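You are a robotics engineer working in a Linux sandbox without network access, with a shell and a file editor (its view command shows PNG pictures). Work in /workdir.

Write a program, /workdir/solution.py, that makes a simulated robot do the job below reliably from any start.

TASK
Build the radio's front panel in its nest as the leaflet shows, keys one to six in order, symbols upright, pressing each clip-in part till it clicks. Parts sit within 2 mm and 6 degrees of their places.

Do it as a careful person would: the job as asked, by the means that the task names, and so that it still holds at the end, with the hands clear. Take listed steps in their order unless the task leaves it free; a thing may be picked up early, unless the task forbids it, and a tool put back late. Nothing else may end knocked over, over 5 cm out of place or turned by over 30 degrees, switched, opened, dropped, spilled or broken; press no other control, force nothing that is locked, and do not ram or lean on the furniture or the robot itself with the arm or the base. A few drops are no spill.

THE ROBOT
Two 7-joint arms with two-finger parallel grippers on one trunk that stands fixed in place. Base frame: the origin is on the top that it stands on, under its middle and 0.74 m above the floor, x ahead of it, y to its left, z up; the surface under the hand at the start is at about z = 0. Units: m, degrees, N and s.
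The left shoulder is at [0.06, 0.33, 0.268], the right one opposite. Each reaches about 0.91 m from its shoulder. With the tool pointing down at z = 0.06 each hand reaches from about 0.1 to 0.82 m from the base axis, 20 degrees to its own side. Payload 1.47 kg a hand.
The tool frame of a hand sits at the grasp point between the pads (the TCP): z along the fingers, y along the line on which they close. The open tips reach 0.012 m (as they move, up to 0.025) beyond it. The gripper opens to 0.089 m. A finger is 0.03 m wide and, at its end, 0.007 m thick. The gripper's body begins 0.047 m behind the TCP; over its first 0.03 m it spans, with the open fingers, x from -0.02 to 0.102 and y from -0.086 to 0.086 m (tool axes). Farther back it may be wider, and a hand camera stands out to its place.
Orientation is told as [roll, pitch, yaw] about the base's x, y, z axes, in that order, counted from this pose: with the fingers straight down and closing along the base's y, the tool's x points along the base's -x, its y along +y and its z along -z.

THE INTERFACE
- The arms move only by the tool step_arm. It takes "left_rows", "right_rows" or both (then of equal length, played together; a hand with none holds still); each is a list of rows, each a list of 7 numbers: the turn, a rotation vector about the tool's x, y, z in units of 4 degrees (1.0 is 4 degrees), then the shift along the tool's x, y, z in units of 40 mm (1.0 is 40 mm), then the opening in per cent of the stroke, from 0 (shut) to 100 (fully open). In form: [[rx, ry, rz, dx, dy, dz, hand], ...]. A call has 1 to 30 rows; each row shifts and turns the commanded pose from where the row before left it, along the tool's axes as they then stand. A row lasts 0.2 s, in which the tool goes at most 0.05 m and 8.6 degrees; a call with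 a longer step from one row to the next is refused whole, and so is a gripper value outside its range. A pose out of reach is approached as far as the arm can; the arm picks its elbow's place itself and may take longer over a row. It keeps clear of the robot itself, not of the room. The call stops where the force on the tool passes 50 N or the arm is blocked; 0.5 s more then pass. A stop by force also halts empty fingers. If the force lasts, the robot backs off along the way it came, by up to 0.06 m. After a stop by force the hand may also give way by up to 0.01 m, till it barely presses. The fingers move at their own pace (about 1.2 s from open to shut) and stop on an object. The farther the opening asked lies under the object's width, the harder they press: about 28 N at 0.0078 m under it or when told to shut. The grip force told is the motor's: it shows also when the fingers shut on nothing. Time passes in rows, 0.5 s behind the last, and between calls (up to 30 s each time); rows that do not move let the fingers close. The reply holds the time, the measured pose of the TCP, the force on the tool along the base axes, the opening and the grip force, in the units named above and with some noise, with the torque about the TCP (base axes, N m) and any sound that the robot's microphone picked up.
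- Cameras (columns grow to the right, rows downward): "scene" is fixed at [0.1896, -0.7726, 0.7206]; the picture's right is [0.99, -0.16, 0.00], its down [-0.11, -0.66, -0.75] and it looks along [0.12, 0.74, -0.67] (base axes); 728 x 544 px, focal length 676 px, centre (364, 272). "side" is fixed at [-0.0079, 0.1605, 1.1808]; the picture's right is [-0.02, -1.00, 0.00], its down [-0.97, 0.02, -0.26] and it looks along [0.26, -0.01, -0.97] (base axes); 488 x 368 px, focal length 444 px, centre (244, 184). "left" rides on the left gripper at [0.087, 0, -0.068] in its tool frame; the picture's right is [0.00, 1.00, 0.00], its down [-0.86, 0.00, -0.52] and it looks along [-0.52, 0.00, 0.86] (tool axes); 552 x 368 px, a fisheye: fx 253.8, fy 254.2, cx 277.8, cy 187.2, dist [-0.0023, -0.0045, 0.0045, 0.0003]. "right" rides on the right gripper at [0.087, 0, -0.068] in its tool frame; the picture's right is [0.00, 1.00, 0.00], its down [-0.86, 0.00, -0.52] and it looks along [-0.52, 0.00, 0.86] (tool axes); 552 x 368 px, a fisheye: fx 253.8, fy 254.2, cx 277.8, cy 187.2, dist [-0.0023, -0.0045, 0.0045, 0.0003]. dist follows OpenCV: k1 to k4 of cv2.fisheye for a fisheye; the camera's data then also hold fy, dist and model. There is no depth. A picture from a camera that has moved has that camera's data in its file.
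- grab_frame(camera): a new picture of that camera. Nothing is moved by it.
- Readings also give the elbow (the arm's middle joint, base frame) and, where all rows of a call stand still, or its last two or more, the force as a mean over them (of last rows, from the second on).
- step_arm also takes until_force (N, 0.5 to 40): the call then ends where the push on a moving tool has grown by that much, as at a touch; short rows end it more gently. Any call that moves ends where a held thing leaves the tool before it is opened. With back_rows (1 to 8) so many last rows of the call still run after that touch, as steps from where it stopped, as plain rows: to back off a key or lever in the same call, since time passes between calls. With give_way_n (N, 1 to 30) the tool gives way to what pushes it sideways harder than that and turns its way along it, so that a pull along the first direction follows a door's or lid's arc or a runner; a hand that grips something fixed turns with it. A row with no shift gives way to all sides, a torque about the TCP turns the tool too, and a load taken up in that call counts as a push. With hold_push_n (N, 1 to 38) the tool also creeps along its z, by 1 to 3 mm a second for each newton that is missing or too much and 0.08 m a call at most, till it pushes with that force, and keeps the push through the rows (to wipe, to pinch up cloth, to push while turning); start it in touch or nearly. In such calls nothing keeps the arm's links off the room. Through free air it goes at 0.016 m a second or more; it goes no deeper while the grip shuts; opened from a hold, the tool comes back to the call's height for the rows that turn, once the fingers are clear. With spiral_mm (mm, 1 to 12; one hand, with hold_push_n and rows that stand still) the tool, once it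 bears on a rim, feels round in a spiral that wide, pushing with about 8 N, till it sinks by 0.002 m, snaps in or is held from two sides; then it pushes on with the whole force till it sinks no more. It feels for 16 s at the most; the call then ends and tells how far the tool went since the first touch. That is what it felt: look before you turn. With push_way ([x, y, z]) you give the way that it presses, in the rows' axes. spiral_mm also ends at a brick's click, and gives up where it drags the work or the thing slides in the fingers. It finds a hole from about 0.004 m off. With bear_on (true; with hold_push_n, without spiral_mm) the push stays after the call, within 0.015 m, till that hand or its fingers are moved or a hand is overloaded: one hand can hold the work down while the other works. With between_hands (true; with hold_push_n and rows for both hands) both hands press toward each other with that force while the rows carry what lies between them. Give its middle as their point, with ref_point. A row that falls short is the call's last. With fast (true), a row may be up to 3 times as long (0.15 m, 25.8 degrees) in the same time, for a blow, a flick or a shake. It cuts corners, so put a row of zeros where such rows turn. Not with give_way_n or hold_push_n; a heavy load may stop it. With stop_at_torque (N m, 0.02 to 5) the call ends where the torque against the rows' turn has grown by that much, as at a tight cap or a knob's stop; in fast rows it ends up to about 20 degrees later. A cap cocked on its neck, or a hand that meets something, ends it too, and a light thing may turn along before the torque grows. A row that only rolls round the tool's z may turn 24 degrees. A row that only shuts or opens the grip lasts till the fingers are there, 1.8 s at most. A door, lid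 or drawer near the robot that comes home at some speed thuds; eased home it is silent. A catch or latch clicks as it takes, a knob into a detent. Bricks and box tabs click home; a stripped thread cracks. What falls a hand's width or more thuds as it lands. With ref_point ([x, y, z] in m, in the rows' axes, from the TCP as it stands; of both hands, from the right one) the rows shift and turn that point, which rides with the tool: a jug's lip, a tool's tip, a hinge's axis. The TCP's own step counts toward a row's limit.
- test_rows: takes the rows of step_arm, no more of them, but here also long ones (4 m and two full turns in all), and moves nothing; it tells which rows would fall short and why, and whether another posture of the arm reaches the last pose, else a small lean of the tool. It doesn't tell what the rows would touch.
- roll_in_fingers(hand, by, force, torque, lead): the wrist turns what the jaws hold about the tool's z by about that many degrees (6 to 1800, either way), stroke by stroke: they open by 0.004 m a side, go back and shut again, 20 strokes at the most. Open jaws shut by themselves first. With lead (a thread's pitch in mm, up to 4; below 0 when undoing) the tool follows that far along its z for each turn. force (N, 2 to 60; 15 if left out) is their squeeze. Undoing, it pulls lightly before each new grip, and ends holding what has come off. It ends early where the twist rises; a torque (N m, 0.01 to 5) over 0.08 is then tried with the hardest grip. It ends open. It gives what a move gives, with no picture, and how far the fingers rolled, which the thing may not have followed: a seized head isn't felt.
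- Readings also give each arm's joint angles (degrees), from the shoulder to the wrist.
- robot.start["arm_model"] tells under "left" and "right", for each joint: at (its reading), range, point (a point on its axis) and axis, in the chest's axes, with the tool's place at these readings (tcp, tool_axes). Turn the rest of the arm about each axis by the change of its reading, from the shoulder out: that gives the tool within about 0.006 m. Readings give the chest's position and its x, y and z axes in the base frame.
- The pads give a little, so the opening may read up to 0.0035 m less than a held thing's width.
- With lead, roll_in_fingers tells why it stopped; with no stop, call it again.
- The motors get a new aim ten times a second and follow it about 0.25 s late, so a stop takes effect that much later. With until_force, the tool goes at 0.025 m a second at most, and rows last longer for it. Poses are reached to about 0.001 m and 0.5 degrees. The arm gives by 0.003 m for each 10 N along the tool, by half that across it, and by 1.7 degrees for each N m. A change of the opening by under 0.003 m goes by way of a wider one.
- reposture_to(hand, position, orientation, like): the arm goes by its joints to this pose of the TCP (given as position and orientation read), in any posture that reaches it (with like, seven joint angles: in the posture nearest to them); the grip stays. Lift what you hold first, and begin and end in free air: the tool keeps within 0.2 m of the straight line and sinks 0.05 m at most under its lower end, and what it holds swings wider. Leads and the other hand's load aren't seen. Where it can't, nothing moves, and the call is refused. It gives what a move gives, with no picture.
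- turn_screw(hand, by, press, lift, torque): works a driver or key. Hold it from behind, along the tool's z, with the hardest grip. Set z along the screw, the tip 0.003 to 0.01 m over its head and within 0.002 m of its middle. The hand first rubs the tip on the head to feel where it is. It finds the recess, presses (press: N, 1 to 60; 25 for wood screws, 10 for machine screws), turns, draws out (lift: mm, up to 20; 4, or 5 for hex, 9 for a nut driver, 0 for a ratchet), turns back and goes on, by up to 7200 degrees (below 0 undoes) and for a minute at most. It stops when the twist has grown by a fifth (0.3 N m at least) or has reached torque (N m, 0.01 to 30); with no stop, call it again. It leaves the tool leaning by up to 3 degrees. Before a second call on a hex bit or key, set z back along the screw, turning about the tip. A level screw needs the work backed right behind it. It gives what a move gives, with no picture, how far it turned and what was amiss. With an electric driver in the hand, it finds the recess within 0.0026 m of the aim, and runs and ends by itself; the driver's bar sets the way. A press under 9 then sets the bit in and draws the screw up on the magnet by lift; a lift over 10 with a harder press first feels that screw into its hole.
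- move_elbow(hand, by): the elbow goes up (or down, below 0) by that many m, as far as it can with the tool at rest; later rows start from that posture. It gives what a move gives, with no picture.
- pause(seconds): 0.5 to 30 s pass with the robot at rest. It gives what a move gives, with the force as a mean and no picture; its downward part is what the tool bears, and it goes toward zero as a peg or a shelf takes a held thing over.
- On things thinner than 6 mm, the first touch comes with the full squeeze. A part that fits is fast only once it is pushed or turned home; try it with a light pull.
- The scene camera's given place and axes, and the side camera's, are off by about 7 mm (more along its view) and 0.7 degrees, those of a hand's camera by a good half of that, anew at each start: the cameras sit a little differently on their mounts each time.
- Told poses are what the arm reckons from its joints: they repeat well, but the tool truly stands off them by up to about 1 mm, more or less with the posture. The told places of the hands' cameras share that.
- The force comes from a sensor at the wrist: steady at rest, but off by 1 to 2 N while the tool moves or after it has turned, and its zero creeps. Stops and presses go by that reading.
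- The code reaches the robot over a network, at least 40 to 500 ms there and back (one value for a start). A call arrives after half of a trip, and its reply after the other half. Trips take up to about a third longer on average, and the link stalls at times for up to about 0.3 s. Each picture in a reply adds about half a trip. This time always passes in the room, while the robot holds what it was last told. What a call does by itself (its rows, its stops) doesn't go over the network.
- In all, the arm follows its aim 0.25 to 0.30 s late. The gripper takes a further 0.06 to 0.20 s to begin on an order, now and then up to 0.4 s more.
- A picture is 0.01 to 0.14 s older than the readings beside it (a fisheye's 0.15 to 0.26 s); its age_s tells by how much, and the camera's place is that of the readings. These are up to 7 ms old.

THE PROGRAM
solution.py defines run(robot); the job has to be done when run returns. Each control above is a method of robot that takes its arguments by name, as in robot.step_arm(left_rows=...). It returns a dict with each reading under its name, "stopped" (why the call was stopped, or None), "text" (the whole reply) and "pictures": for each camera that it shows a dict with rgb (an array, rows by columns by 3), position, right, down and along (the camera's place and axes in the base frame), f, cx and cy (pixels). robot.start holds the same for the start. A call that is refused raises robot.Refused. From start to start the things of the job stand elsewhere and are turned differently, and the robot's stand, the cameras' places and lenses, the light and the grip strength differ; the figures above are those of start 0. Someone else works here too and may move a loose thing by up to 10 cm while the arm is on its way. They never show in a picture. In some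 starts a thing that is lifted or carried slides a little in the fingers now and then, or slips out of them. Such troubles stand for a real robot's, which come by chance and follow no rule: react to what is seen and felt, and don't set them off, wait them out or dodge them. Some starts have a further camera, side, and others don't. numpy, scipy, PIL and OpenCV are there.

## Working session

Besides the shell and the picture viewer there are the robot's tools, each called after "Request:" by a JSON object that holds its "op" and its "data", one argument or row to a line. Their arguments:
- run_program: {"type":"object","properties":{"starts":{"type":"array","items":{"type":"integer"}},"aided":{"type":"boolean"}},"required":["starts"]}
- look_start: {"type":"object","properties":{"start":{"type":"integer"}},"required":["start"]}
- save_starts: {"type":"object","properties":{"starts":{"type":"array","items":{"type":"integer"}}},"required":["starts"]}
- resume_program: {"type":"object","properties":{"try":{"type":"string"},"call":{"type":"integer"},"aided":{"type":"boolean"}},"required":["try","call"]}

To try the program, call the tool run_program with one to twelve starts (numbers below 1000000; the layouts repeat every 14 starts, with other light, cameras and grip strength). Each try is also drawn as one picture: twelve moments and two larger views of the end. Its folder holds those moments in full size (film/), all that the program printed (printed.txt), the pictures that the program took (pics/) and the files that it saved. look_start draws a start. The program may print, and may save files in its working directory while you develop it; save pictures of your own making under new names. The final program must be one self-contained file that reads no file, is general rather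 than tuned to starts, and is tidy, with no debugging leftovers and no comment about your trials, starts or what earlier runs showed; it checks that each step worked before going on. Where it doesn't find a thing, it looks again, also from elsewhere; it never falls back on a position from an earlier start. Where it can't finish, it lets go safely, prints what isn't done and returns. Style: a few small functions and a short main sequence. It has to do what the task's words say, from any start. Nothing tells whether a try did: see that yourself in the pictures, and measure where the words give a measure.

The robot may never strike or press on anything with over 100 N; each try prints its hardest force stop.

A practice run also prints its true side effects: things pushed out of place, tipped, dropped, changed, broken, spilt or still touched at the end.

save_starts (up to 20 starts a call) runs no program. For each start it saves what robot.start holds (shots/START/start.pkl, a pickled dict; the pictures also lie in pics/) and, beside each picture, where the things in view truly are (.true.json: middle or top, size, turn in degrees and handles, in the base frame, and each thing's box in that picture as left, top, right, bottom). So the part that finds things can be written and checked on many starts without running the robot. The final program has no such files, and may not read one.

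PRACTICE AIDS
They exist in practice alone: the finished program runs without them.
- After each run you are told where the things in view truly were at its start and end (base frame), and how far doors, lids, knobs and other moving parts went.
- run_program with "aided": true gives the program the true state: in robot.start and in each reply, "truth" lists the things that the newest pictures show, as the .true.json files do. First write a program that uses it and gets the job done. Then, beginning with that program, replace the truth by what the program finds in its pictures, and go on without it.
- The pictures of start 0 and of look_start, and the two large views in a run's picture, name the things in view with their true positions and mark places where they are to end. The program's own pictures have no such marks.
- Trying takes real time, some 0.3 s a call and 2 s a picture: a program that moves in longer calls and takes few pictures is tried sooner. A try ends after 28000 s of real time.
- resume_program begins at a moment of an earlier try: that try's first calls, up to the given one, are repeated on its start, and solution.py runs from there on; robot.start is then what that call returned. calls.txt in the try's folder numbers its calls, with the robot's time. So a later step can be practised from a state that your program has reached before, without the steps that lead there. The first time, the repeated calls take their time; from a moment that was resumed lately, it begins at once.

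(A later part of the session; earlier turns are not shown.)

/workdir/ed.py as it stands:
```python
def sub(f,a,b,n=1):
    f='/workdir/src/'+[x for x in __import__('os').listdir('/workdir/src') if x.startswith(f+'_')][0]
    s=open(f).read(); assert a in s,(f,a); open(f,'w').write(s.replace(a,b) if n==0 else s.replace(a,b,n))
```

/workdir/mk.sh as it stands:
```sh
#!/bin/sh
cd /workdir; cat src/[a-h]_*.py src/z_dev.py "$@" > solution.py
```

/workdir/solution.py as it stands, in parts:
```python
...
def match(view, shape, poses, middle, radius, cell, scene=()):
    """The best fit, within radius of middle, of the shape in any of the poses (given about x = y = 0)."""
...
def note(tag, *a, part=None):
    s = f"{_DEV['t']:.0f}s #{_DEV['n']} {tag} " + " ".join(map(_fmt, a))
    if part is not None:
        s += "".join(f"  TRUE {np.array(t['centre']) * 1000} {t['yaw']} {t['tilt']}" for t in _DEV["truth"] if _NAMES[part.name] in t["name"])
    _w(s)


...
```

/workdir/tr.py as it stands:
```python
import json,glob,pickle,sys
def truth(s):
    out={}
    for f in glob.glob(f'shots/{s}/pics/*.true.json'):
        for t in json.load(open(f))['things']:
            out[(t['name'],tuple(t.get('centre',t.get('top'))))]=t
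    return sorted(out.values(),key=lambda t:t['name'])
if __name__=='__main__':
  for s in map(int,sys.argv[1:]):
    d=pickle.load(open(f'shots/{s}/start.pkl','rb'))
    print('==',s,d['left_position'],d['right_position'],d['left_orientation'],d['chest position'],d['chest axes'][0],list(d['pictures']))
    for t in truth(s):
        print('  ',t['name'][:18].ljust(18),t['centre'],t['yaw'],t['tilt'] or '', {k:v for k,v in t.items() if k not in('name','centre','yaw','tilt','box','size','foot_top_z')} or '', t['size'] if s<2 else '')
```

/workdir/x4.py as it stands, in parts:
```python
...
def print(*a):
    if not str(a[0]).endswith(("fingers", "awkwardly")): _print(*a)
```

```bash
cd /workdir && cat src/e_*.py src/f_*.py src/g_*.py
```

```text
# ---------------------------------------------------------------- moving

class Trouble(Exception):
    """A step did not go as planned."""


class NoWay(Trouble):
    """An arm can't get to where it is wanted."""


def seconds(a, b):
    """About how long an arm takes from one posture to another."""
    return norm((a - b) * [1, 1, 1, 1, 1, 1, 0.7], axis=-1) / 50


class Arm:
    """One arm: its readings, the room around it, and its moves."""

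    def __init__(self, cell, side):
        self.cell, self.side = cell, side
        self.chain = Chain(cell.state, side)
        self.aim, self.opening = self.tool, self.gap  # what it was last told
        self.mount, self.nest, self.load = CAMERA, None, []
        self.refused, self.barred = [], []  # hops that the robot would not make, and postures that it did not get to
        places = grid(range(-150, 151, 30), (0.19, 0.33, 0.5), (0.13, 0.25, 0.38))
        around = np.array([pose(*self.chain.shoulder[:2], z, azimuth * self.chain.outward) @ pose(radius, yaw=180) @ DOWN
                           for azimuth, radius, z in places])
        q, reached = self.chain.solve(around, self.chain.guess(around))
        self.stations, self.berths = q[reached], q[reached & (places[:, 0] >= -60)]

    def reading(self, name):
        return self.cell.state[f"{self.side}_{name}"]

    @property
    def tool(self):
        turned = Rotation.from_euler("xyz", self.reading("orientation"), degrees=True)
        return twist([*self.reading("position"), *turned.as_rotvec()]) @ DOWN

    @property
    def gap(self):
        return self.reading("finger_gap")

    @property
    def joints(self):
        return np.array(self.reading("joint angles"))

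    @property
    def other(self):
        return next(arm for arm in self.cell.arms if arm is not self)

    def call(self, control, **arguments):
        """Work one of the robot's controls.  Tells why it was stopped, if it was."""
        reply = self.cell.state = getattr(self.cell.robot, control)(**arguments)
        self.cell.sounds += str(reply.get("heard") or "")
        stopped = reply["stopped"] or ""
        if len(self.load) and (self.gap < self.opening + 0.0008 or "left the tool" in stopped):
            for place in np.linspace(self.tool[:3, 3], self.aim[:3, 3], 8):
                self.cell.map.forget(place, 0.15)
            self.aim, self.load, self.cell.mislaid = self.tool, [], True
            self.grip(self.opening + 0.015)
            raise Trouble("it is not in the fingers")
        return stopped

    def carry(self, part, tool):
        """Reckon from now on with this part in the hand.  tool: its pose in the part's frame."""
        spots = grid(*(np.linspace(5 - side / 2, side / 2 - 5, side // 30 + 2) for side in part.size[:2]), [10]) * MM
        self.load, self.cell.mislaid = np.c_[apply(inv(tool), spots), np.full(len(spots), 0.01)], False

    def balls(self, q=None):
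        return self.chain.balls(self.joints if q is None else q, np.vstack([hand_balls(self.gap), *self.load]))

    def clearance(self, balls, boxes, *others):
        """Per posture, the room to spare: to the rest of the robot, then to each box."""
        upper, lower = balls[:, :6, None], balls[:, None, 15:]
        itself = (norm(upper[..., :3] - lower[..., :3], axis=-1) - upper[..., 3] - lower[..., 3]).min((1, 2))
        body = [itself, ball_gaps(balls[:, 5:], self.cell.stand).min(1), *(ball_gaps(balls, o).min(1) for o in others)]
        margin = 0.014 if self.cell.setbacks < 4 else 0.005
        return np.transpose([np.min(body, 0) - margin, *(box_gaps(balls, box).min(1) for box in boxes)])

    def waypoints(self, goal):
        """Postures that may lie on the way to goal: over the straight line, beside its ends, and all round the shoulder."""
        q = np.linspace(self.joints, goal, 5)
        line = self.chain.poses(q)
        line[:, :3, 3] = np.linspace(line[0, :3, 3], line[-1, :3, 3], 5)
        q, reached = self.chain.solve(np.vstack([pose(z=z) @ line for z in (0.01, 0.04, 0.12)]), np.tile(q, (3, 1)))
        aside = grid((-30, -15, 0, 15, 30), (-8, -20), [0], (-10, 5), [0], [0], [0])
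        nodes = np.vstack([q[reached], self.joints + aside, goal + aside,
                           *(self.stations * [1, 1, 1, 1, 1, 1, 0] + end * np.eye(7)[6] for end in (self.joints, goal))])
        return nodes[self.chain.allows(nodes)]

    def route(self, goal):
        """The quickest chain of postures to goal that keeps clear of everything and of hops that were refused."""
        def room(q):
            return self.clearance(self.balls(q), self.cell.airspace, other)

        @functools.cache
        def passable(i, j):
            a, b = nodes[[i, j]]
            q = np.linspace(a, b, int(abs(b - a).max() / 2) + 3)
            path, spare = self.chain.poses(q)[:, :3, 3], room(q)
            return ((spare > np.minimum(spare[0], 0) - 0.003).all()
                    and norm(path - np.linspace(path[0], path[-1], len(q)), axis=1).max() < 0.14
                    and path[:, 2].min() > path[[0, -1], 2].min() - 0.04
                    and all(seconds(a, c) + seconds(b, d) > 0.1 for c, d in self.refused))

        other, between = self.other.balls(), self.waypoints(goal)
        nodes = np.vstack([self.joints, goal, between[room(between).min(1) > 0]])
        cost, swing = 1 + seconds(nodes[:, None], nodes), nodes[:, None, 0] - nodes[:, 0]
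        for _ in range(150 if room(goal).min() > -0.003 else 0):
            time, onward = dijkstra(cost, indices=1, return_predecessors=True)
            if time[0] == np.inf:
                break
            chain = [0]
            while chain[-1] != 1:
                chain.append(onward[chain[-1]])
            blocked = [hop for hop in zip(chain, chain[1:]) if not passable(*hop)]
            if not blocked:
                return nodes[chain[1:]]
            for i, j in blocked:
                cost[i, j] = cost[j, i] = np.inf
            cost += (swing / 300) ** 2  # the more is in the way, the more short hops are preferred
        note("no route", self.side, self.joints, goal, room(goal).min())
        raise NoWay

    def travel(self, goal, tool):
        """Go through free air to a posture, and there to exactly this pose of the tool."""
        for _ in range(3):
            route = self.route(goal)
            try:
                for q, T in zip(route, [*self.chain.poses(route)[:-1], tool]):
                    angles = Rotation.from_matrix((T @ DOWN)[:3, :3]).as_euler("xyz", degrees=True)
                    stopped = self.call("reposture_to", hand=self.side, position=T[:3, 3].tolist(),
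                                        orientation=angles.tolist(), like=q.tolist())
                    self.aim = self.tool if stopped else T
                    if stopped:
                        raise Trouble(f"the {self.side} arm was stopped on its way")
                return
            except self.cell.robot.Refused:
                self.refused.append((self.joints, q))
        raise NoWay

    def give_way(self, needed):
        """Park where these balls have room, unless they have it already."""
        q = np.vstack([self.berths + np.eye(7)[6] * roll for roll in (-120, 0, 120)])
        q = np.vstack([self.joints, q[self.clearance(self.balls(q), self.cell.airspace, self.other.balls()).min(1) > 0.02]])
        crowding = np.exp(-np.maximum(ball_gaps(self.balls(q), needed), 0) / 0.02).sum(1)
        ranks = np.argsort(30 * crowding + seconds(q, q[0]) + 2 * (np.arange(len(q)) > 0))
        for best in itertools.takewhile(bool, ranks[:4]):
            with suppress(NoWay):
                return self.travel(q[best], self.chain.poses(q[best])[0])

    def go(self, postures, tool):
        """Travel to the first of the postures, with the other arm out of the way of them all."""
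        self.other.give_way(self.balls(np.vstack([np.linspace(self.joints, postures[0], 4)[1:-1], postures])))
        if self.clearance(self.balls(postures), [], self.other.balls()).min() < 0:
            note("crowded", self.side, postures[0])
            raise NoWay
        self.travel(postures[0], tool)

    def step(self, rows, **options):
        percent = min(100.0, 100 * self.opening / STROKE)
        return self.call("step_arm", **{f"{self.side}_rows": [[*map(float, row), percent] for row in rows]}, **options)

    def slide(self, *targets, pace=0.014, **options):
        """Move the tool straight from pose to pose, by pace in each row.  Tells why it stopped early, if it did."""
        rows = []
        for change in inv([self.aim, *targets[:-1]]) @ targets:
            spin, shift = rotvec(change), change[:3, 3]
            count = min(30 // len(targets), 1 + int(max(norm(shift) / pace, norm(spin) / 0.12)))
            rows += [np.r_[np.degrees(spin) / 4, Rotation.from_rotvec(-spin * i / count).apply(shift) / 0.04] / count
                     for i in range(count)]
        stopped = self.step(rows, **options)
        self.aim = self.tool if stopped else targets[-1]
        return stopped

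    def push(self, depth, force, pace=0.001):
        """Go down by depth at most, till the tool meets this force.  Tells whether it met it."""
        start = self.aim
        stopped = self.slide(pose(z=-depth) @ start, pace=pace, until_force=force)
        if "row's line" in stopped:
            self.aim = pose(z=self.tool[2, 3] - start[2, 3]) @ start
        return bool(stopped)

    def rub(self, rows, **options):
        """Play rows in which the tool finds its own height, and go on from where it ends."""
        self.step(rows, **options)
        self.aim = pose(*self.tool[:3, 3] - self.aim[:3, 3]) @ self.aim

    def grip(self, opening):
        self.opening = float(opening)
        self.step(np.zeros((1, 6)))

    def picture(self):
        self.call("pause", seconds=0.5)
        picture = self.cell.robot.grab_frame(camera=self.side)["pictures"][self.side]
        body = np.vstack([self.cell.stand, self.balls()[0, :len(ARM_BALLS)], *self.other.balls()])
        return View(picture, self.tool, self.mount, self.gap, body)


# ---------------------------------------------------------------- the workplace

CARRY = 0.072  # height of a carried part's underside
CLEAR = 0.1    # height of the TCP with the fingers clear of the work
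STRAY = 0.12   # how far around its place a part is looked for afresh when it is gone
# Boxes that the arms keep out of, as two corners in the nest's frame.
FURNITURE = [((-2, -2, -1), (2, 2, 0)), ((-2, 0.43, -1), (2, 2, 2)), ((-2, -2, -1), (-0.82, 2, 2)),
             ((-2, -2, -1), (-0.58, -0.12, 2)), ((0.62, -2, -1), (2, 2, 0.15)),
             ((-0.138, -0.083, -1), (0.138, 0.083, 0.012)), ((-0.138, -0.067, -1), (0.138, 0.067, 0.02))]
OVER_PARTS = [((-2, -2, -1), (2, 2, 0.035)), ((-0.145, -0.085, -1), (0.145, 0.085, 0.065))]
LEAFLET_BOX = ((-0.22, -0.02, -0.16), (0.22, 0.325, 0.008))
ANY_LEAFLET = ((-0.45, -0.02, -0.25), (0.45, 0.33, 0))


class Map:
    """The bench top, pieced together from the best picture of each place."""

    CELL = 0.003

    def __init__(self, nest, scene, stand):
        self.points = patch(nest @ pose(y=0.05, z=0.01), 0.594, self.CELL)[69:-69]
        self.uncovered = (heights(scene, self.points) < 0.01) & (ball_gaps(np.insert(self.points, 3, 0, -1), stand) > 0)
        self.features = np.zeros((*self.points.shape[:2], 4), np.float32)
        self.quality = np.zeros(self.points.shape[:2])
        self.views = np.full(self.points.shape[:2], None)
        self.focus = nest[:3, 3]

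    def distance(self, place):
        return norm(self.points[..., :2] - place[:2], axis=-1)

    def add(self, view, scene):
        offset = view.eye - self.points
        quality = offset[..., 2] ** 3 / norm(offset, axis=-1) ** 4
        better = quality > np.maximum(0.8 * self.quality, 0.55)
        better[better] = view.sees(self.points[better], scene)
        self.features[better] = sample(view.features, view.project(self.points))[better]
        self.quality[better], self.views[better] = quality[better], view

    def forget(self, place, radius):
        near = self.distance(place) < radius
        self.features[near], self.quality[near], self.focus = 0, 0, place

    def dismiss(self, place):
        """Count a place as looked for, even if no picture shows it."""
        self.quality[(self.distance(place) < 0.05) & (self.quality == 0)] = 0.01

    def hints(self, shape, poses):
        """Places that look somewhat like the shape, each with the view that shows it."""
        window = patch(pose(z=0.01), extent(shape) + MARGIN, self.CELL)
        rim = len(window) // 2
        seen, known = np.pad(self.features, ((rim,), (rim,), (0,))), np.pad(self.quality > 0.1, rim)
        scores = np.max([likeness(seen, known, shape, T, window, np.array([0, 0, 9.0])) for T in poses], 0)
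        scores *= self.quality > 0.1
        for _ in range(10):
            best = np.unravel_index(scores.argmax(), scores.shape)
            if scores[best] > 0.5:
                yield self.points[best], self.views[best]
            scores[self.distance(self.points[best]) < extent(shape) + 0.012] = 0

    def clearings(self, radius):
        """Places near the middle with about this much bare bench around them, and how poor each one is."""
        bare = np.uint8((self.quality > 0.1) & (cv2.blur(self.features[..., 0], (3, 3)) < 0.4))
        lack = np.maximum(radius - self.CELL * cv2.distanceTransform(np.pad(bare, 1), cv2.DIST_L2, 5)[1:-1:12, 1:-1:12], 0)
        lack = lack + 0.05 * self.distance(self.points.mean((0, 1)))[::12, ::12]
        best = np.argsort(lack, axis=None)[:40]
        return self.points[::12, ::12].reshape(-1, 3)[best], lack.flat[best]

    def blank(self):
        """How much around the place that is most worth a look is unseen, from 0 to 1, and that place."""
        unseen = np.float32(self.uncovered & (self.quality == 0))
        worth = cv2.GaussianBlur(unseen, (0, 0), 30, borderType=cv2.BORDER_CONSTANT) * cv2.erode(unseen, np.ones((5, 5)))
        best = np.unravel_index((worth / (0.15 + self.distance(self.focus))).argmax(), worth.shape)
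        return worth[best], self.points[best]


class Cell:
    """The robot at its bench, and what it knows of it."""

    def __init__(self, robot):
        self.robot, self.state, self.sounds = robot, robot.start, ""
        self.arms = [Arm(self, side) for side in ("left", "right")]
        self.stand = np.vstack([np.array(TRUNK_BALLS) * MM, *(arm.chain.column for arm in self.arms)])
        self.random = np.random.default_rng(0)
        # Of the part in work: failed attempts, whether it may be lying on the nest, and whether it may have tumbled.
        self.setbacks, self.mislaid, self.fallen = 0, False, False
        self.nest, self.map, self.scene, self.built, self.solids, self.airspace = None, None, [], [], [], []

    def furnish(self, nest, leaflet=None):
        """Set out what stands on the bench.  A leaflet that has not been seen may be anywhere behind the nest."""
        self.nest, self.scene, self.built = nest, [(NEST_OUTLINE, nest)], [(NEST, nest)]
        self.solids = [(nest, *box) for box in FURNITURE]
        if leaflet is None:
            self.solids.append((nest @ pose(y=0.15) @ LEAFLET_LEAN, *ANY_LEAFLET))
        else:
            self.solids.append((leaflet, *LEAFLET_BOX))
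            self.scene.append((LEAFLET_OUTLINE, leaflet))
            self.built.append((LEAFLET_OUTLINE, leaflet))
        self.airspace = self.solids + [(nest, *box) for box in OVER_PARTS]
        self.map = Map(nest, self.scene, self.stand)

    def reach(self, tools, below, costs, opening, arms):
        """Ways to bring a hand to one of the tool poses and on to its pose below, the cheapest first: (arm, index, postures)."""
        ways, hand = [], hand_balls(opening)
        for arm, swivel in itertools.product(arms, (0, -30, 30)):
            above, reached = arm.chain.solve(tools, arm.chain.guess(tools, swivel))
            there, lowered = arm.chain.solve(below, above)
            high, low = arm.chain.balls(above, hand), arm.chain.balls(there, hand)
            spare_high, spare_low = arm.clearance(high, self.airspace), arm.clearance(low, self.solids)
            cost = (costs + seconds(arm.joints, above) + abs(swivel) / 15 + self.random.uniform(0, 0.5, len(tools))
                    + 4 * ramp(np.minimum(spare_high[:, 0], spare_low[:, 0]), 0.035, 0)
                    + sum(8 * (abs(above - q)[:, :4].max(1) < 15) for q in arm.barred)
                    + 30 * ramp(ball_gaps(high, arm.other.chain.column[-1]).min(1), 0.13, 0.05)
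                    + 2 * ramp(spare_low[:, -1], 0.015, 0) + 3 * ramp(there[:, 3], 60, 30)
                    + 3 * (ball_gaps(low, arm.other.balls()).min(1) < 0.03))
            free = reached & lowered & (spare_high.min(1) > 0) & (spare_low.min(1) > 0)
            ways += [(cost[i], arm, i, np.array([above[i], there[i]])) for i in np.flatnonzero(free)]
        return [way[1:] for way in sorted(ways, key=lambda way: way[0])]

    def approach(self, ways, tools):
        """Take the first of the ways that proves to be open.  Gives its arm and index."""
        tried = []
        fresh = (way for way in ways if all(abs(way[2][0] - q).max() > 15 for q in tried))
        for arm, index, postures in itertools.islice(fresh, 8):
            with suppress(NoWay):
                arm.go(postures, tools[index])
                return arm, index
            tried.append(postures[0])
            arm.barred.append(postures[0])
        raise NoWay("no hand can get there")

    def look(self, target, distance, toward=(0, 0, 1), arms=None):
        """Take a picture of a point from about this distance and direction, and add it to the map."""
        choices = grid(range(0, 360, 20), (0, 16, 32, -16, -28), (1, 1.3, 1.8))
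        sight = np.array([-0.276, 0, 0.961])  # from the camera past the fingers, in the tool frame
        tools = np.array([pose(*target, yaw) @ turn(pitch=pitch) @ DOWN @ pose(*-CAMERA[:3, 3] - far * distance * sight)
                          for yaw, pitch, far in choices])
        astray = np.degrees(np.arccos(np.clip(-tools[:, :3, :3] @ sight @ toward / norm(toward), -1, 1)))
        costs = (astray / 10) ** 2 + abs(choices[:, 1]) / 16 + 10 * (choices[:, 2] - 1)
        arms = arms or self.arms
        arm, _ = self.approach(self.reach(tools, tools, costs, max(arm.gap for arm in arms), arms), tools)
        view = arm.picture()
        self.map.add(view, self.scene)
        return view


# ---------------------------------------------------------------- finding things

ON_BENCH, FREE = (3, 3, 0, 0, 0, 15), (3, 3, 3, 8, 8, 8)  # how a found pose may still be off: mm and degrees


def spot_nest(view):
    """The nest's pose, found by its green board, and how well it fits the picture."""
    green = cv2.morphologyEx(np.uint8(view.features[..., 3] > 0.5), cv2.MORPH_CLOSE, np.ones((7, 7)))
    _, _, stats, centres = cv2.connectedComponentsWithStats(green)
    fits = [(None, 0)]
    for i in 1 + np.argsort(-stats[1:, cv2.CC_STAT_AREA])[:2]:
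        ray = view.camera[:3, :3] @ view.rays(centres[i])
        if ray[2] < -0.3 and stats[i, cv2.CC_STAT_AREA] > 500:
            middle = view.eye + ray * (0.022 - view.eye[2]) / ray[2]
            fits.append(match(view, NEST, [pose(yaw=yaw) for yaw in range(0, 360, 6)], middle, 0.08, 0.004))
    return max(fits, key=lambda fit: fit[1])


def find_nest(cell):
    """Look for the nest from where the hands are, then from higher up and with the cameras turned."""
    for yaw in (0, -40, 80, 40, -160):
        for arm in cell.arms if yaw else ():
            arm.slide(pose(-0.02, 0, 0.03) @ arm.tool @ pose(yaw=yaw), until_force=8)
        views = [arm.picture() for arm in cell.arms]
        (nest, score), view = max(zip(map(spot_nest, views), views), key=lambda fit: fit[0][1])
        note("nest", nest, score)
        if score > 0.79:
            return max((refine([view], NEST, nest @ pose(yaw=yaw), (10, 10, 0, 0, 0, 5), (6, 4, 3, 2))
                        for yaw in (0, 180)), key=lambda fit: fit[1])[0]
    raise Trouble("the nest is not to be seen")


def survey(cell, frame, distance):
    """Views of a place from four sides."""
    return [cell.look(frame[:3, 3], distance, frame[:3, :3] @ (x, y, 1)) for x, y in ((1, 0), (0, 1), (-1, 0), (0, -1))]


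def calibrate(cell, arm):
    """Find, from four sides, both where the nest is for this arm and how its camera sits on the hand."""
    def nest(x):
        return cell.nest @ twist([x[0], x[1], 0, 0, 0, x[2]])

    views = []
    for distance in (0.19, 0.24):
        views += [cell.look(apply(cell.nest, (0.06 * x, 0, 0.025)), distance, cell.nest[:3, :3] @ (x, y, 5), [arm])
                  for x, y in ((1, 1), (-1, 1), (-1, -1), (1, -1))]
        seen = np.array([match(view, NEST, [pose(yaw=heading(cell.nest[:3, 0]))], cell.nest[:3, 3], 0.03, 0.003)[0][:3, 3] for view in views])
        shift = np.mean([(seen.mean(0) - at) @ view.camera[:3, :3] for at, view in zip(seen, views)], 0)
        x, share = fit_edges(views, NEST, lambda x: [inv(view.camera @ twist(x[3:])) @ nest(x) for view in views],
                             np.array([0.02, 0.02, 0.05, 0.004, 0.004, 0.007, 0.009, 0.009, 0.009]), (8, 6, 5, 4, 3, 2, 1.5),
                             start=np.r_[apply(inv(cell.nest), seen.mean(0)), shift, 0, 0, 0])
        note("calibrate " + arm.side, nest(x), x[3:] * 1000, share)
        if share > 0.6:
            arm.nest, arm.mount = nest(x), arm.mount @ twist(x[3:])
            return
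    raise Trouble("the nest does not look as it should")


def find_leaflet(cell):
    """The pose of the leaflet's face, by its lower edge, or None."""
    poses = [pose(yaw=heading(cell.nest[:3, 0]) + yaw) @ LEAFLET_LEAN for yaw in np.arange(-21, 22, 1.5)]
    for x in (0, -0.15, 0.15):
        foot = apply(cell.nest, (x, 0.22, 0))
        leaflet, score = match(cell.look(foot, 0.4, cell.nest[:3, :3] @ (0, -0.55, 1)), LEAFLET, poses, foot, 0.2, 0.004)
        note("leaflet", inv(cell.nest) @ leaflet, score)
        if score > 0.8:
            return leaflet
    return None


def glance(cell, view, part, at):
    """The pose near this place at which the view looks most like the part, and how much so, from 0 to 1."""
    size = extent(part.shape)
    fineness = np.clip(size / 25, 0.001, 0.004)
    return match(view, part.shape, part.poses(fineness, cell.fallen), at, 0.012 + 0.15 * size, fineness, cell.scene)


def locate(cell, view, part, T):
    """The exact pose near T, and the share of the part's edges that are found there."""
    starts = grid([0], range(0, 180, 30)) if part.symbol else grid((0, -0.04, 0.04), (0, 180))
    return max((refine([view], part.shape, T @ pose(shift * part.size[0] * MM, yaw=yaw), ON_BENCH, scene=cell.scene)
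                for shift, yaw in starts), key=lambda fit: fit[1])


def read_key(view, part, T):
    """How well this key's symbol fits the key at T, how well any other does, and its pose."""
    guesses = read_symbol(view, T, [key for key in PARTS if key.shape is part.shape])
    mine = next(guess for guess in guesses if guess[1] is part)
    return mine[0], next(guess[0] for guess in guesses if guess is not mine), mine[2]


def best_guess(cell, part, visited):
    """How well the pictures so far show the part where it most likely is, and that place."""
    guesses = [(0, None)]
    for at, view in cell.map.hints(part.shape, part.poses(0.005, cell.fallen)):
        T, score = glance(cell, view, part, at)
        if part.symbol and score > 0.5:
            mine, rival, _ = read_key(view, part, locate(cell, view, part, T)[0])
            note("    symbol", mine, rival)
            legible = ramp(max(mine, rival), 0.5, 0.85)
            score += legible * (0.1 + np.clip(4 * (mine - rival), -0.4, 0.3))
        note("    examine", T, score)
        if all(norm(T[:2, 3] - place[:2]) > 0.008 + 0.4 * extent(part.shape) for place in visited):
            guesses.append((score, apply(T, part.middle)))
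        if guesses[-1][0] > (1.1 if part.symbol else 0.85):
            break
    return max(guesses, key=lambda guess: guess[0])


def study(cell, part, rough):
    """Look from all sides at what lies about at this pose.  Gives the part's pose, however it lies, and a view, or None."""
    def judged(T):
        T, share = refine(views, part.shape, T, FREE, scene=cell.built)
        view = max(views, key=lambda view: facing(view, T))
        mine, rival, read = read_key(view, part, T) if part.symbol and tilt(T) < 110 else (0, 0, T)
        looks = 0.6 * marking(view, part, T) if part.symbol or part.shape is TRIM else 0
        looks -= np.mean([mismatch(view, part.shape, T) for view in views])
        note("    variant", T, share, mine, rival, looks)
        return share + looks + 0.05 * T[2, 2], share, mine, rival, read if mine > 0.7 else T, view

    frame = pose(*apply(rough, part.middle), heading(rough[:3, abs(rough[2, :3]).argmin()]))
    views = survey(cell, frame, 0.14 + 0.6 * extent(part.shape))
    poses, cover = hunt(views, part, frame, [0.008 + 0.15 * extent(part.shape)] * 2, cell.built, cell.random)
    _, share, mine, rival, T, view = max(map(judged, poses), key=lambda verdict: verdict[0])
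    note(" study", T @ pose(*part.middle), cover, share, mine, rival, part=part)
    if cover > 0.25 and share > 0.44 and not (part.symbol and tilt(T) < 45 and mine < max(0.7, rival - 0.04)):
        return T, view
    return None


def search_nest(cell, part):
    """Look whether the part has fallen on the nest.  Gives its pose and a view, or None."""
    frame = cell.nest @ pose(z=0.03)
    poses, cover = hunt(survey(cell, frame, 0.26), part, frame, (0.14, 0.085), cell.built, cell.random)
    note(" nest search", poses[0] @ pose(*part.middle), cover, part=part)
    return study(cell, part, poses[0]) if cover > 0.2 else None


def inspect(cell, part, at):
    """Look closely at a place.  Gives the part's pose there and a view of it, or None."""
    view = cell.look(at, 0.12 + 0.6 * extent(part.shape))
    T, _ = glance(cell, view, part, at)
    T, score = glance(cell, view, part, apply(T, part.middle))
    cell.map.forget(at, extent(part.shape) + (0.005 if score > 0.4 else STRAY))
    cell.map.add(view, cell.scene)
    T, share = locate(cell, view, part, T)
    mine, rival, T = read_key(view, part, T) if part.symbol else (1, 0, T)
    note(" close", T, score, share, mine, rival, part=part)
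    if score < (0.55 if cell.fallen else 0.7) or rival > max(0.78, mine + 0.04):
        return None
    if 2 * score + share > 2.2 and mine > 0.78 and part.shape is not GUIDE and tilt(T) < 1 and not cell.fallen:
        return T, view
    return study(cell, part, T)


def find(cell, part):
    """The part's pose, and a close view that shows it."""
    cell.fallen |= cell.mislaid
    if cell.mislaid and (found := search_nest(cell, part)):
        return found
    visited, cell.mislaid = [], False
    for _ in range(25):
        (score, at), (unseen, blank) = best_guess(cell, part, visited), cell.map.blank()
        note(" guess", score, at, unseen, blank)
        with suppress(NoWay):
            if score > 0.55 + min(0.4 * unseen, 0.2) or (at is not None and not unseen):
                visited.append(at)
                if found := inspect(cell, part, at):
                    return found
            elif unseen:
                cell.map.dismiss(blank)
                cell.look(blank, 0.33)
            else:
                break
    cell.map.forget(cell.nest[:3, 3], np.inf)
    cell.mislaid = True
    raise Trouble("it is not to be seen")
```

```bash
cd /workdir && cat src/z_dev.py x4.py ed.py; python3 tr.py 0 | head -40
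```

```text
# ---- dev wrapper (not part of the final program)
import pickle as _pk, time as _time, traceback as _tb, resource as _res
np.set_printoptions(suppress=True, precision=2, linewidth=220)
_DEV = dict(log=[], n=0, truth=[], t=0, cell=None, out=None, t0=_time.time())
_NAMES = {"light guide": "guide", "display": "display", "power key": "power", "eject key": "eject", "bezel": "bezel", "slot trim": "trim",
          "left ring": "ring", "right ring": "ring", "left knob": "fascia knob", "right knob": "fascia knob",
          **{f"key {i + 1}": w for i, w in enumerate("one two three four five six".split())}}


def _fmt(x):
    if isinstance(x, np.ndarray) and x.shape == (4, 4):
        return "<%.1f %.1f %.1f | %.1f %.1f %.1f>" % (*x[:3, 3] * 1000, *Rotation.from_matrix(x[:3, :3]).as_euler("xyz", degrees=True))
    if isinstance(x, (float, np.floating)):
        return "%.3f" % x
    return str(x)


def _w(s):
    if _DEV["out"] is None:
        _DEV["out"] = open("notes.txt", "w")
    _DEV["out"].write(s + "\n"); _DEV["out"].flush()


def note(tag, *a, part=None):
    s = f"{_DEV['t']:.0f}s #{_DEV['n']} {tag} " + " ".join(map(_fmt, a))
    if part is not None:
        s += "".join(f"  TRUE {np.array(t['centre']) * 1000} {t['yaw']} {t['tilt']}" for t in _DEV["truth"] if _NAMES[part.name] in t["name"])
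    _w(s)


class _Spy:
    def __init__(s, robot):
        s.r, s.start, s.Refused = robot, robot.start, robot.Refused
        s.last = robot.start

    def __getattr__(s, name):
        def f(**k):
            _DEV["n"] += 1
            if _res.getrusage(0).ru_maxrss > (480000 if __name__ != "__main__" else 900000) or _time.time() - _DEV["t0"] > 2700:
                raise RuntimeError(f"watchdog: {_res.getrusage(0).ru_maxrss // 1000} MB, {_time.time() - _DEV['t0']:.0f} s")
            try:
                d = getattr(s.r, name)(**k)
            except s.r.Refused as e:
                _DEV["n"] -= 1
                note("REFUSED", name, str(e)[:100], k.get("hand"), np.array(k.get("like", 0)), s.last["left_joint angles"], s.last["right_joint angles"]); raise
            _DEV["t"] = d.get("t", _DEV["t"]); _DEV["truth"] = d.get("truth", _DEV["truth"])
            if name == "grab_frame":
                p = dict(d["pictures"][k["camera"]]); p["rgb"] = cv2.imencode(".png", p["rgb"])[1]
                _pk.dump((k["camera"], p, {a: b for a, b in s.last.items() if a not in ("pictures", "text")}, d.get("truth")), open("v%04d.pkl" % _DEV["n"], "wb"))
            else:
                s.last = d
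                side = k.get("hand") or ("left" if "left_rows" in k else "right" if "right_rows" in k else None)
                if side:
                    _w(f"      . #{_DEV['n']} {d['t']} {name[:4]} {side[0]} {np.array(d[side + '_position']) * 1000} {d[side + '_orientation']} F{d[side + '_contact_force']} g{d[side + '_finger_gap'] * 1000:.1f}/{d[side + '_grasp_force']} {(d['stopped'] or '')[:110]} {d.get('heard') or ''}")
            _DEV["log"].append((_DEV["n"], name, k, {a: b for a, b in d.items() if a not in ("pictures", "text")}))
            return d
        return f


_run = run
_cell_init = Cell.__init__
def _ci(self, robot):
    _DEV["cell"] = self; _cell_init(self, robot)
Cell.__init__ = _ci


def run(robot):
    try:
        globals().get("dev_main", _run)(_Spy(robot))
    except Exception:
        _w(_tb.format_exc()); print(_tb.format_exc()[-900:])
    c = _DEV["cell"]
    _pk.dump(dict(log=_DEV["log"], start={a: b for a, b in robot.start.items() if a != "pictures"},
                  grasps=_DEV.get("grasps"), cal={a.side: (a.mount, getattr(a, "nest", None)) for a in c.arms}, scene=[T for _, T in c.scene]), open("log.pkl", "wb"))
    print("dev: robot time", _DEV["t"], "real", round(_time.time() - _DEV["t0"]), "cpu", round(_time.process_time()), "MB", _res.getrusage(0).ru_maxrss // 1000)

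# ---- dev: drop parts on purpose to practise the recovery
_seat = seat
_H = dict(left=0, rng=None)
def seat(cell, arm, part, hold):
    rng = _H["rng"]
    if not _H["left"]:
        return _seat(cell, arm, part, hold)
    _H["left"] -= 1
    nest = rng.random() < _H["pnest"]
    here = arm.tool[:3, 3]
    at = apply(cell.nest, rng.uniform((-.125, -.07, 0), (.125, .07, 0))) if nest else here + (cell.nest[:3, 3] - here) * rng.uniform(0, .15)
    lean = rng.choice([0, 25, 55]) if nest else rng.uniform(70, 120)
    if part.shape in (BEZEL, GUIDE): lean = rng.choice([0, 15])
    for z in np.arange(0.06, 0.2, 0.012):
        tools = np.array([pose(*at[:2], z, rng.uniform(0, 360)) @ turn(roll=lean) @ pose(yaw=rng.choice([0, 180] if part.size[0] > 50 else [0, 90, 180, 270]) + rng.normal() * 10) @ hold.tool for _ in range(30)])
        ways = [w for w in cell.reach(tools, 0, hold.width, [arm]) if arm.clearance(arm.balls(w[2][0]), cell.airspace).min() > 0]
        with suppress(NoWay):
            cell.approach(ways, tools); break
    else:
        return _seat(cell, arm, part, hold)
    note("DROP", "nest" if nest else "bench", lean, z)
    arm.grip(hold.width + 0.02)


def dev_main(robot):
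    seed = int(abs(robot.start["left_position"][0] * 1e4 + robot.start["right_position"][1] * 1e7 + robot.start["pictures"]["left"]["rgb"].sum()))
    rng = _H["rng"] = np.random.default_rng(seed); _H["pnest"] = 0.45
    cell = Cell(robot); set_up(cell); fitted = []
    parts = [PARTS[i] for i in ((0, 1, 2, 3, 4, 8, 9) if seed % 2 else (10, 11, 12, 13, 14, 15))]
    for part in parts:
        _H["left"] = 2 if part.shape in (TRIM, DISPLAY) else 1
        if _DEV["t"] > 1700: break
        try:
            fit(cell, part); secure(cell, [*fitted, part]); fitted.append(part)
        except Trouble as t:
            print(t)


_attempt = attempt
def attempt(cell, part):
    if _DEV["t"] > 1900: raise RuntimeError("dev time")
    return _attempt(cell, part)
_print = print
def print(*a):
    if not str(a[0]).endswith(("fingers", "awkwardly")): _print(*a)
def sub(f,a,b,n=1):
    f='/workdir/src/'+[x for x in __import__('os').listdir('/workdir/src') if x.startswith(f+'_')][0]
    s=open(f).read(); assert a in s,(f,a); open(f,'w').write(s.replace(a,b) if n==0 else s.replace(a,b,n))
== 0 [0.4286, 0.1739, 0.2718] [0.4379, -0.1481, 0.2626] [0.0, 0.0, -0.1] [-0.0, -0.0, 0.268] [1.0, -0.0004, 0.0] ['scene', 'right', 'left', 'side']
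   black bezel        [0.398, 0.531, 0.009] 180.0   [0.243, 0.132, 0.017]
   black fascia knob  [0.156, 0.078, 0.01] 6.0   [0.031, 0.031, 0.019]
   black fascia knob  [0.4, -0.369, 0.01] -71.0   [0.031, 0.031, 0.019]
   blue eject key     [0.174, -0.232, 0.01] 47.0   [0.022, 0.016, 0.019]
   display            [0.408, 0.137, 0.007] 68.0   [0.1, 0.044, 0.014]
   number five key    [0.291, -0.115, 0.01] -72.0   [0.016, 0.014, 0.019]
   number four key    [0.2, 0.01, 0.01] -120.0   [0.016, 0.014, 0.019]
   number one key     [0.149, -0.005, 0.01] -47.0   [0.016, 0.014, 0.019]
   number six key     [0.244, -0.078, 0.01] -91.0   [0.016, 0.014, 0.019]
   number three key   [0.205, -0.154, 0.01] -109.0   [0.016, 0.014, 0.019]
   number two key     [0.434, 0.045, 0.01] -74.0   [0.016, 0.014, 0.019]
   red power key      [0.175, -0.052, 0.01] -65.0   [0.028, 0.016, 0.019]
   silver knob ring   [0.168, 0.331, 0.004] -47.0   [0.041, 0.041, 0.008]
   silver knob ring   [0.135, 0.424, 0.004] -3.0   [0.041, 0.041, 0.008]
   silver slot trim   [0.361, 0.382, 0.006] 56.0   [0.136, 0.01, 0.012]
   white light guide  [0.39, -0.192, 0.012] -108.0   [0.1, 0.044, 0.004]
```

```bash
cd /workdir && python3 - <<'E'
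from ed import sub
sub('e', "margin = 0.014 if self.cell.setbacks < 4 else 0.005", "margin = max(0.014 - 0.005 * self.cell.setbacks, 0.005)")
E
sed -i 's/cell.reach(tools, 0, hold.width/cell.reach(tools, tools, 0, hold.width/' x4.py
cat > clean.py <<'E'
import glob, re
s = "".join(open(f).read() for f in sorted(glob.glob('/workdir/src/[a-h]_*.py')))
s = "".join(l for l in s.splitlines(True) if not re.match(r"\s*note\(", l))
assert "note(" not in s
open('/workdir/solution.py', 'w').write(s.rstrip() + "\n")
compile(s, 'solution.py', 'exec')
print(len(s.splitlines()), "lines", len(s), "bytes")
E
python3 clean.py; python3 -m pyflakes solution.py 2>&1 | head; ./mk.sh; (time python3 mock.py 13) 2>&1 | tail -15
```

```text
1454 lines 73907 bytes
python3.13: No module named pyflakes
left ring: no hand can get there
right ring: no hand can get there
The front panel is built.
dev: robot time 431.6 real 157 cpu 177 MB 371

real	2m37.627s
user	2m55.762s
sys	0m1.378s
```

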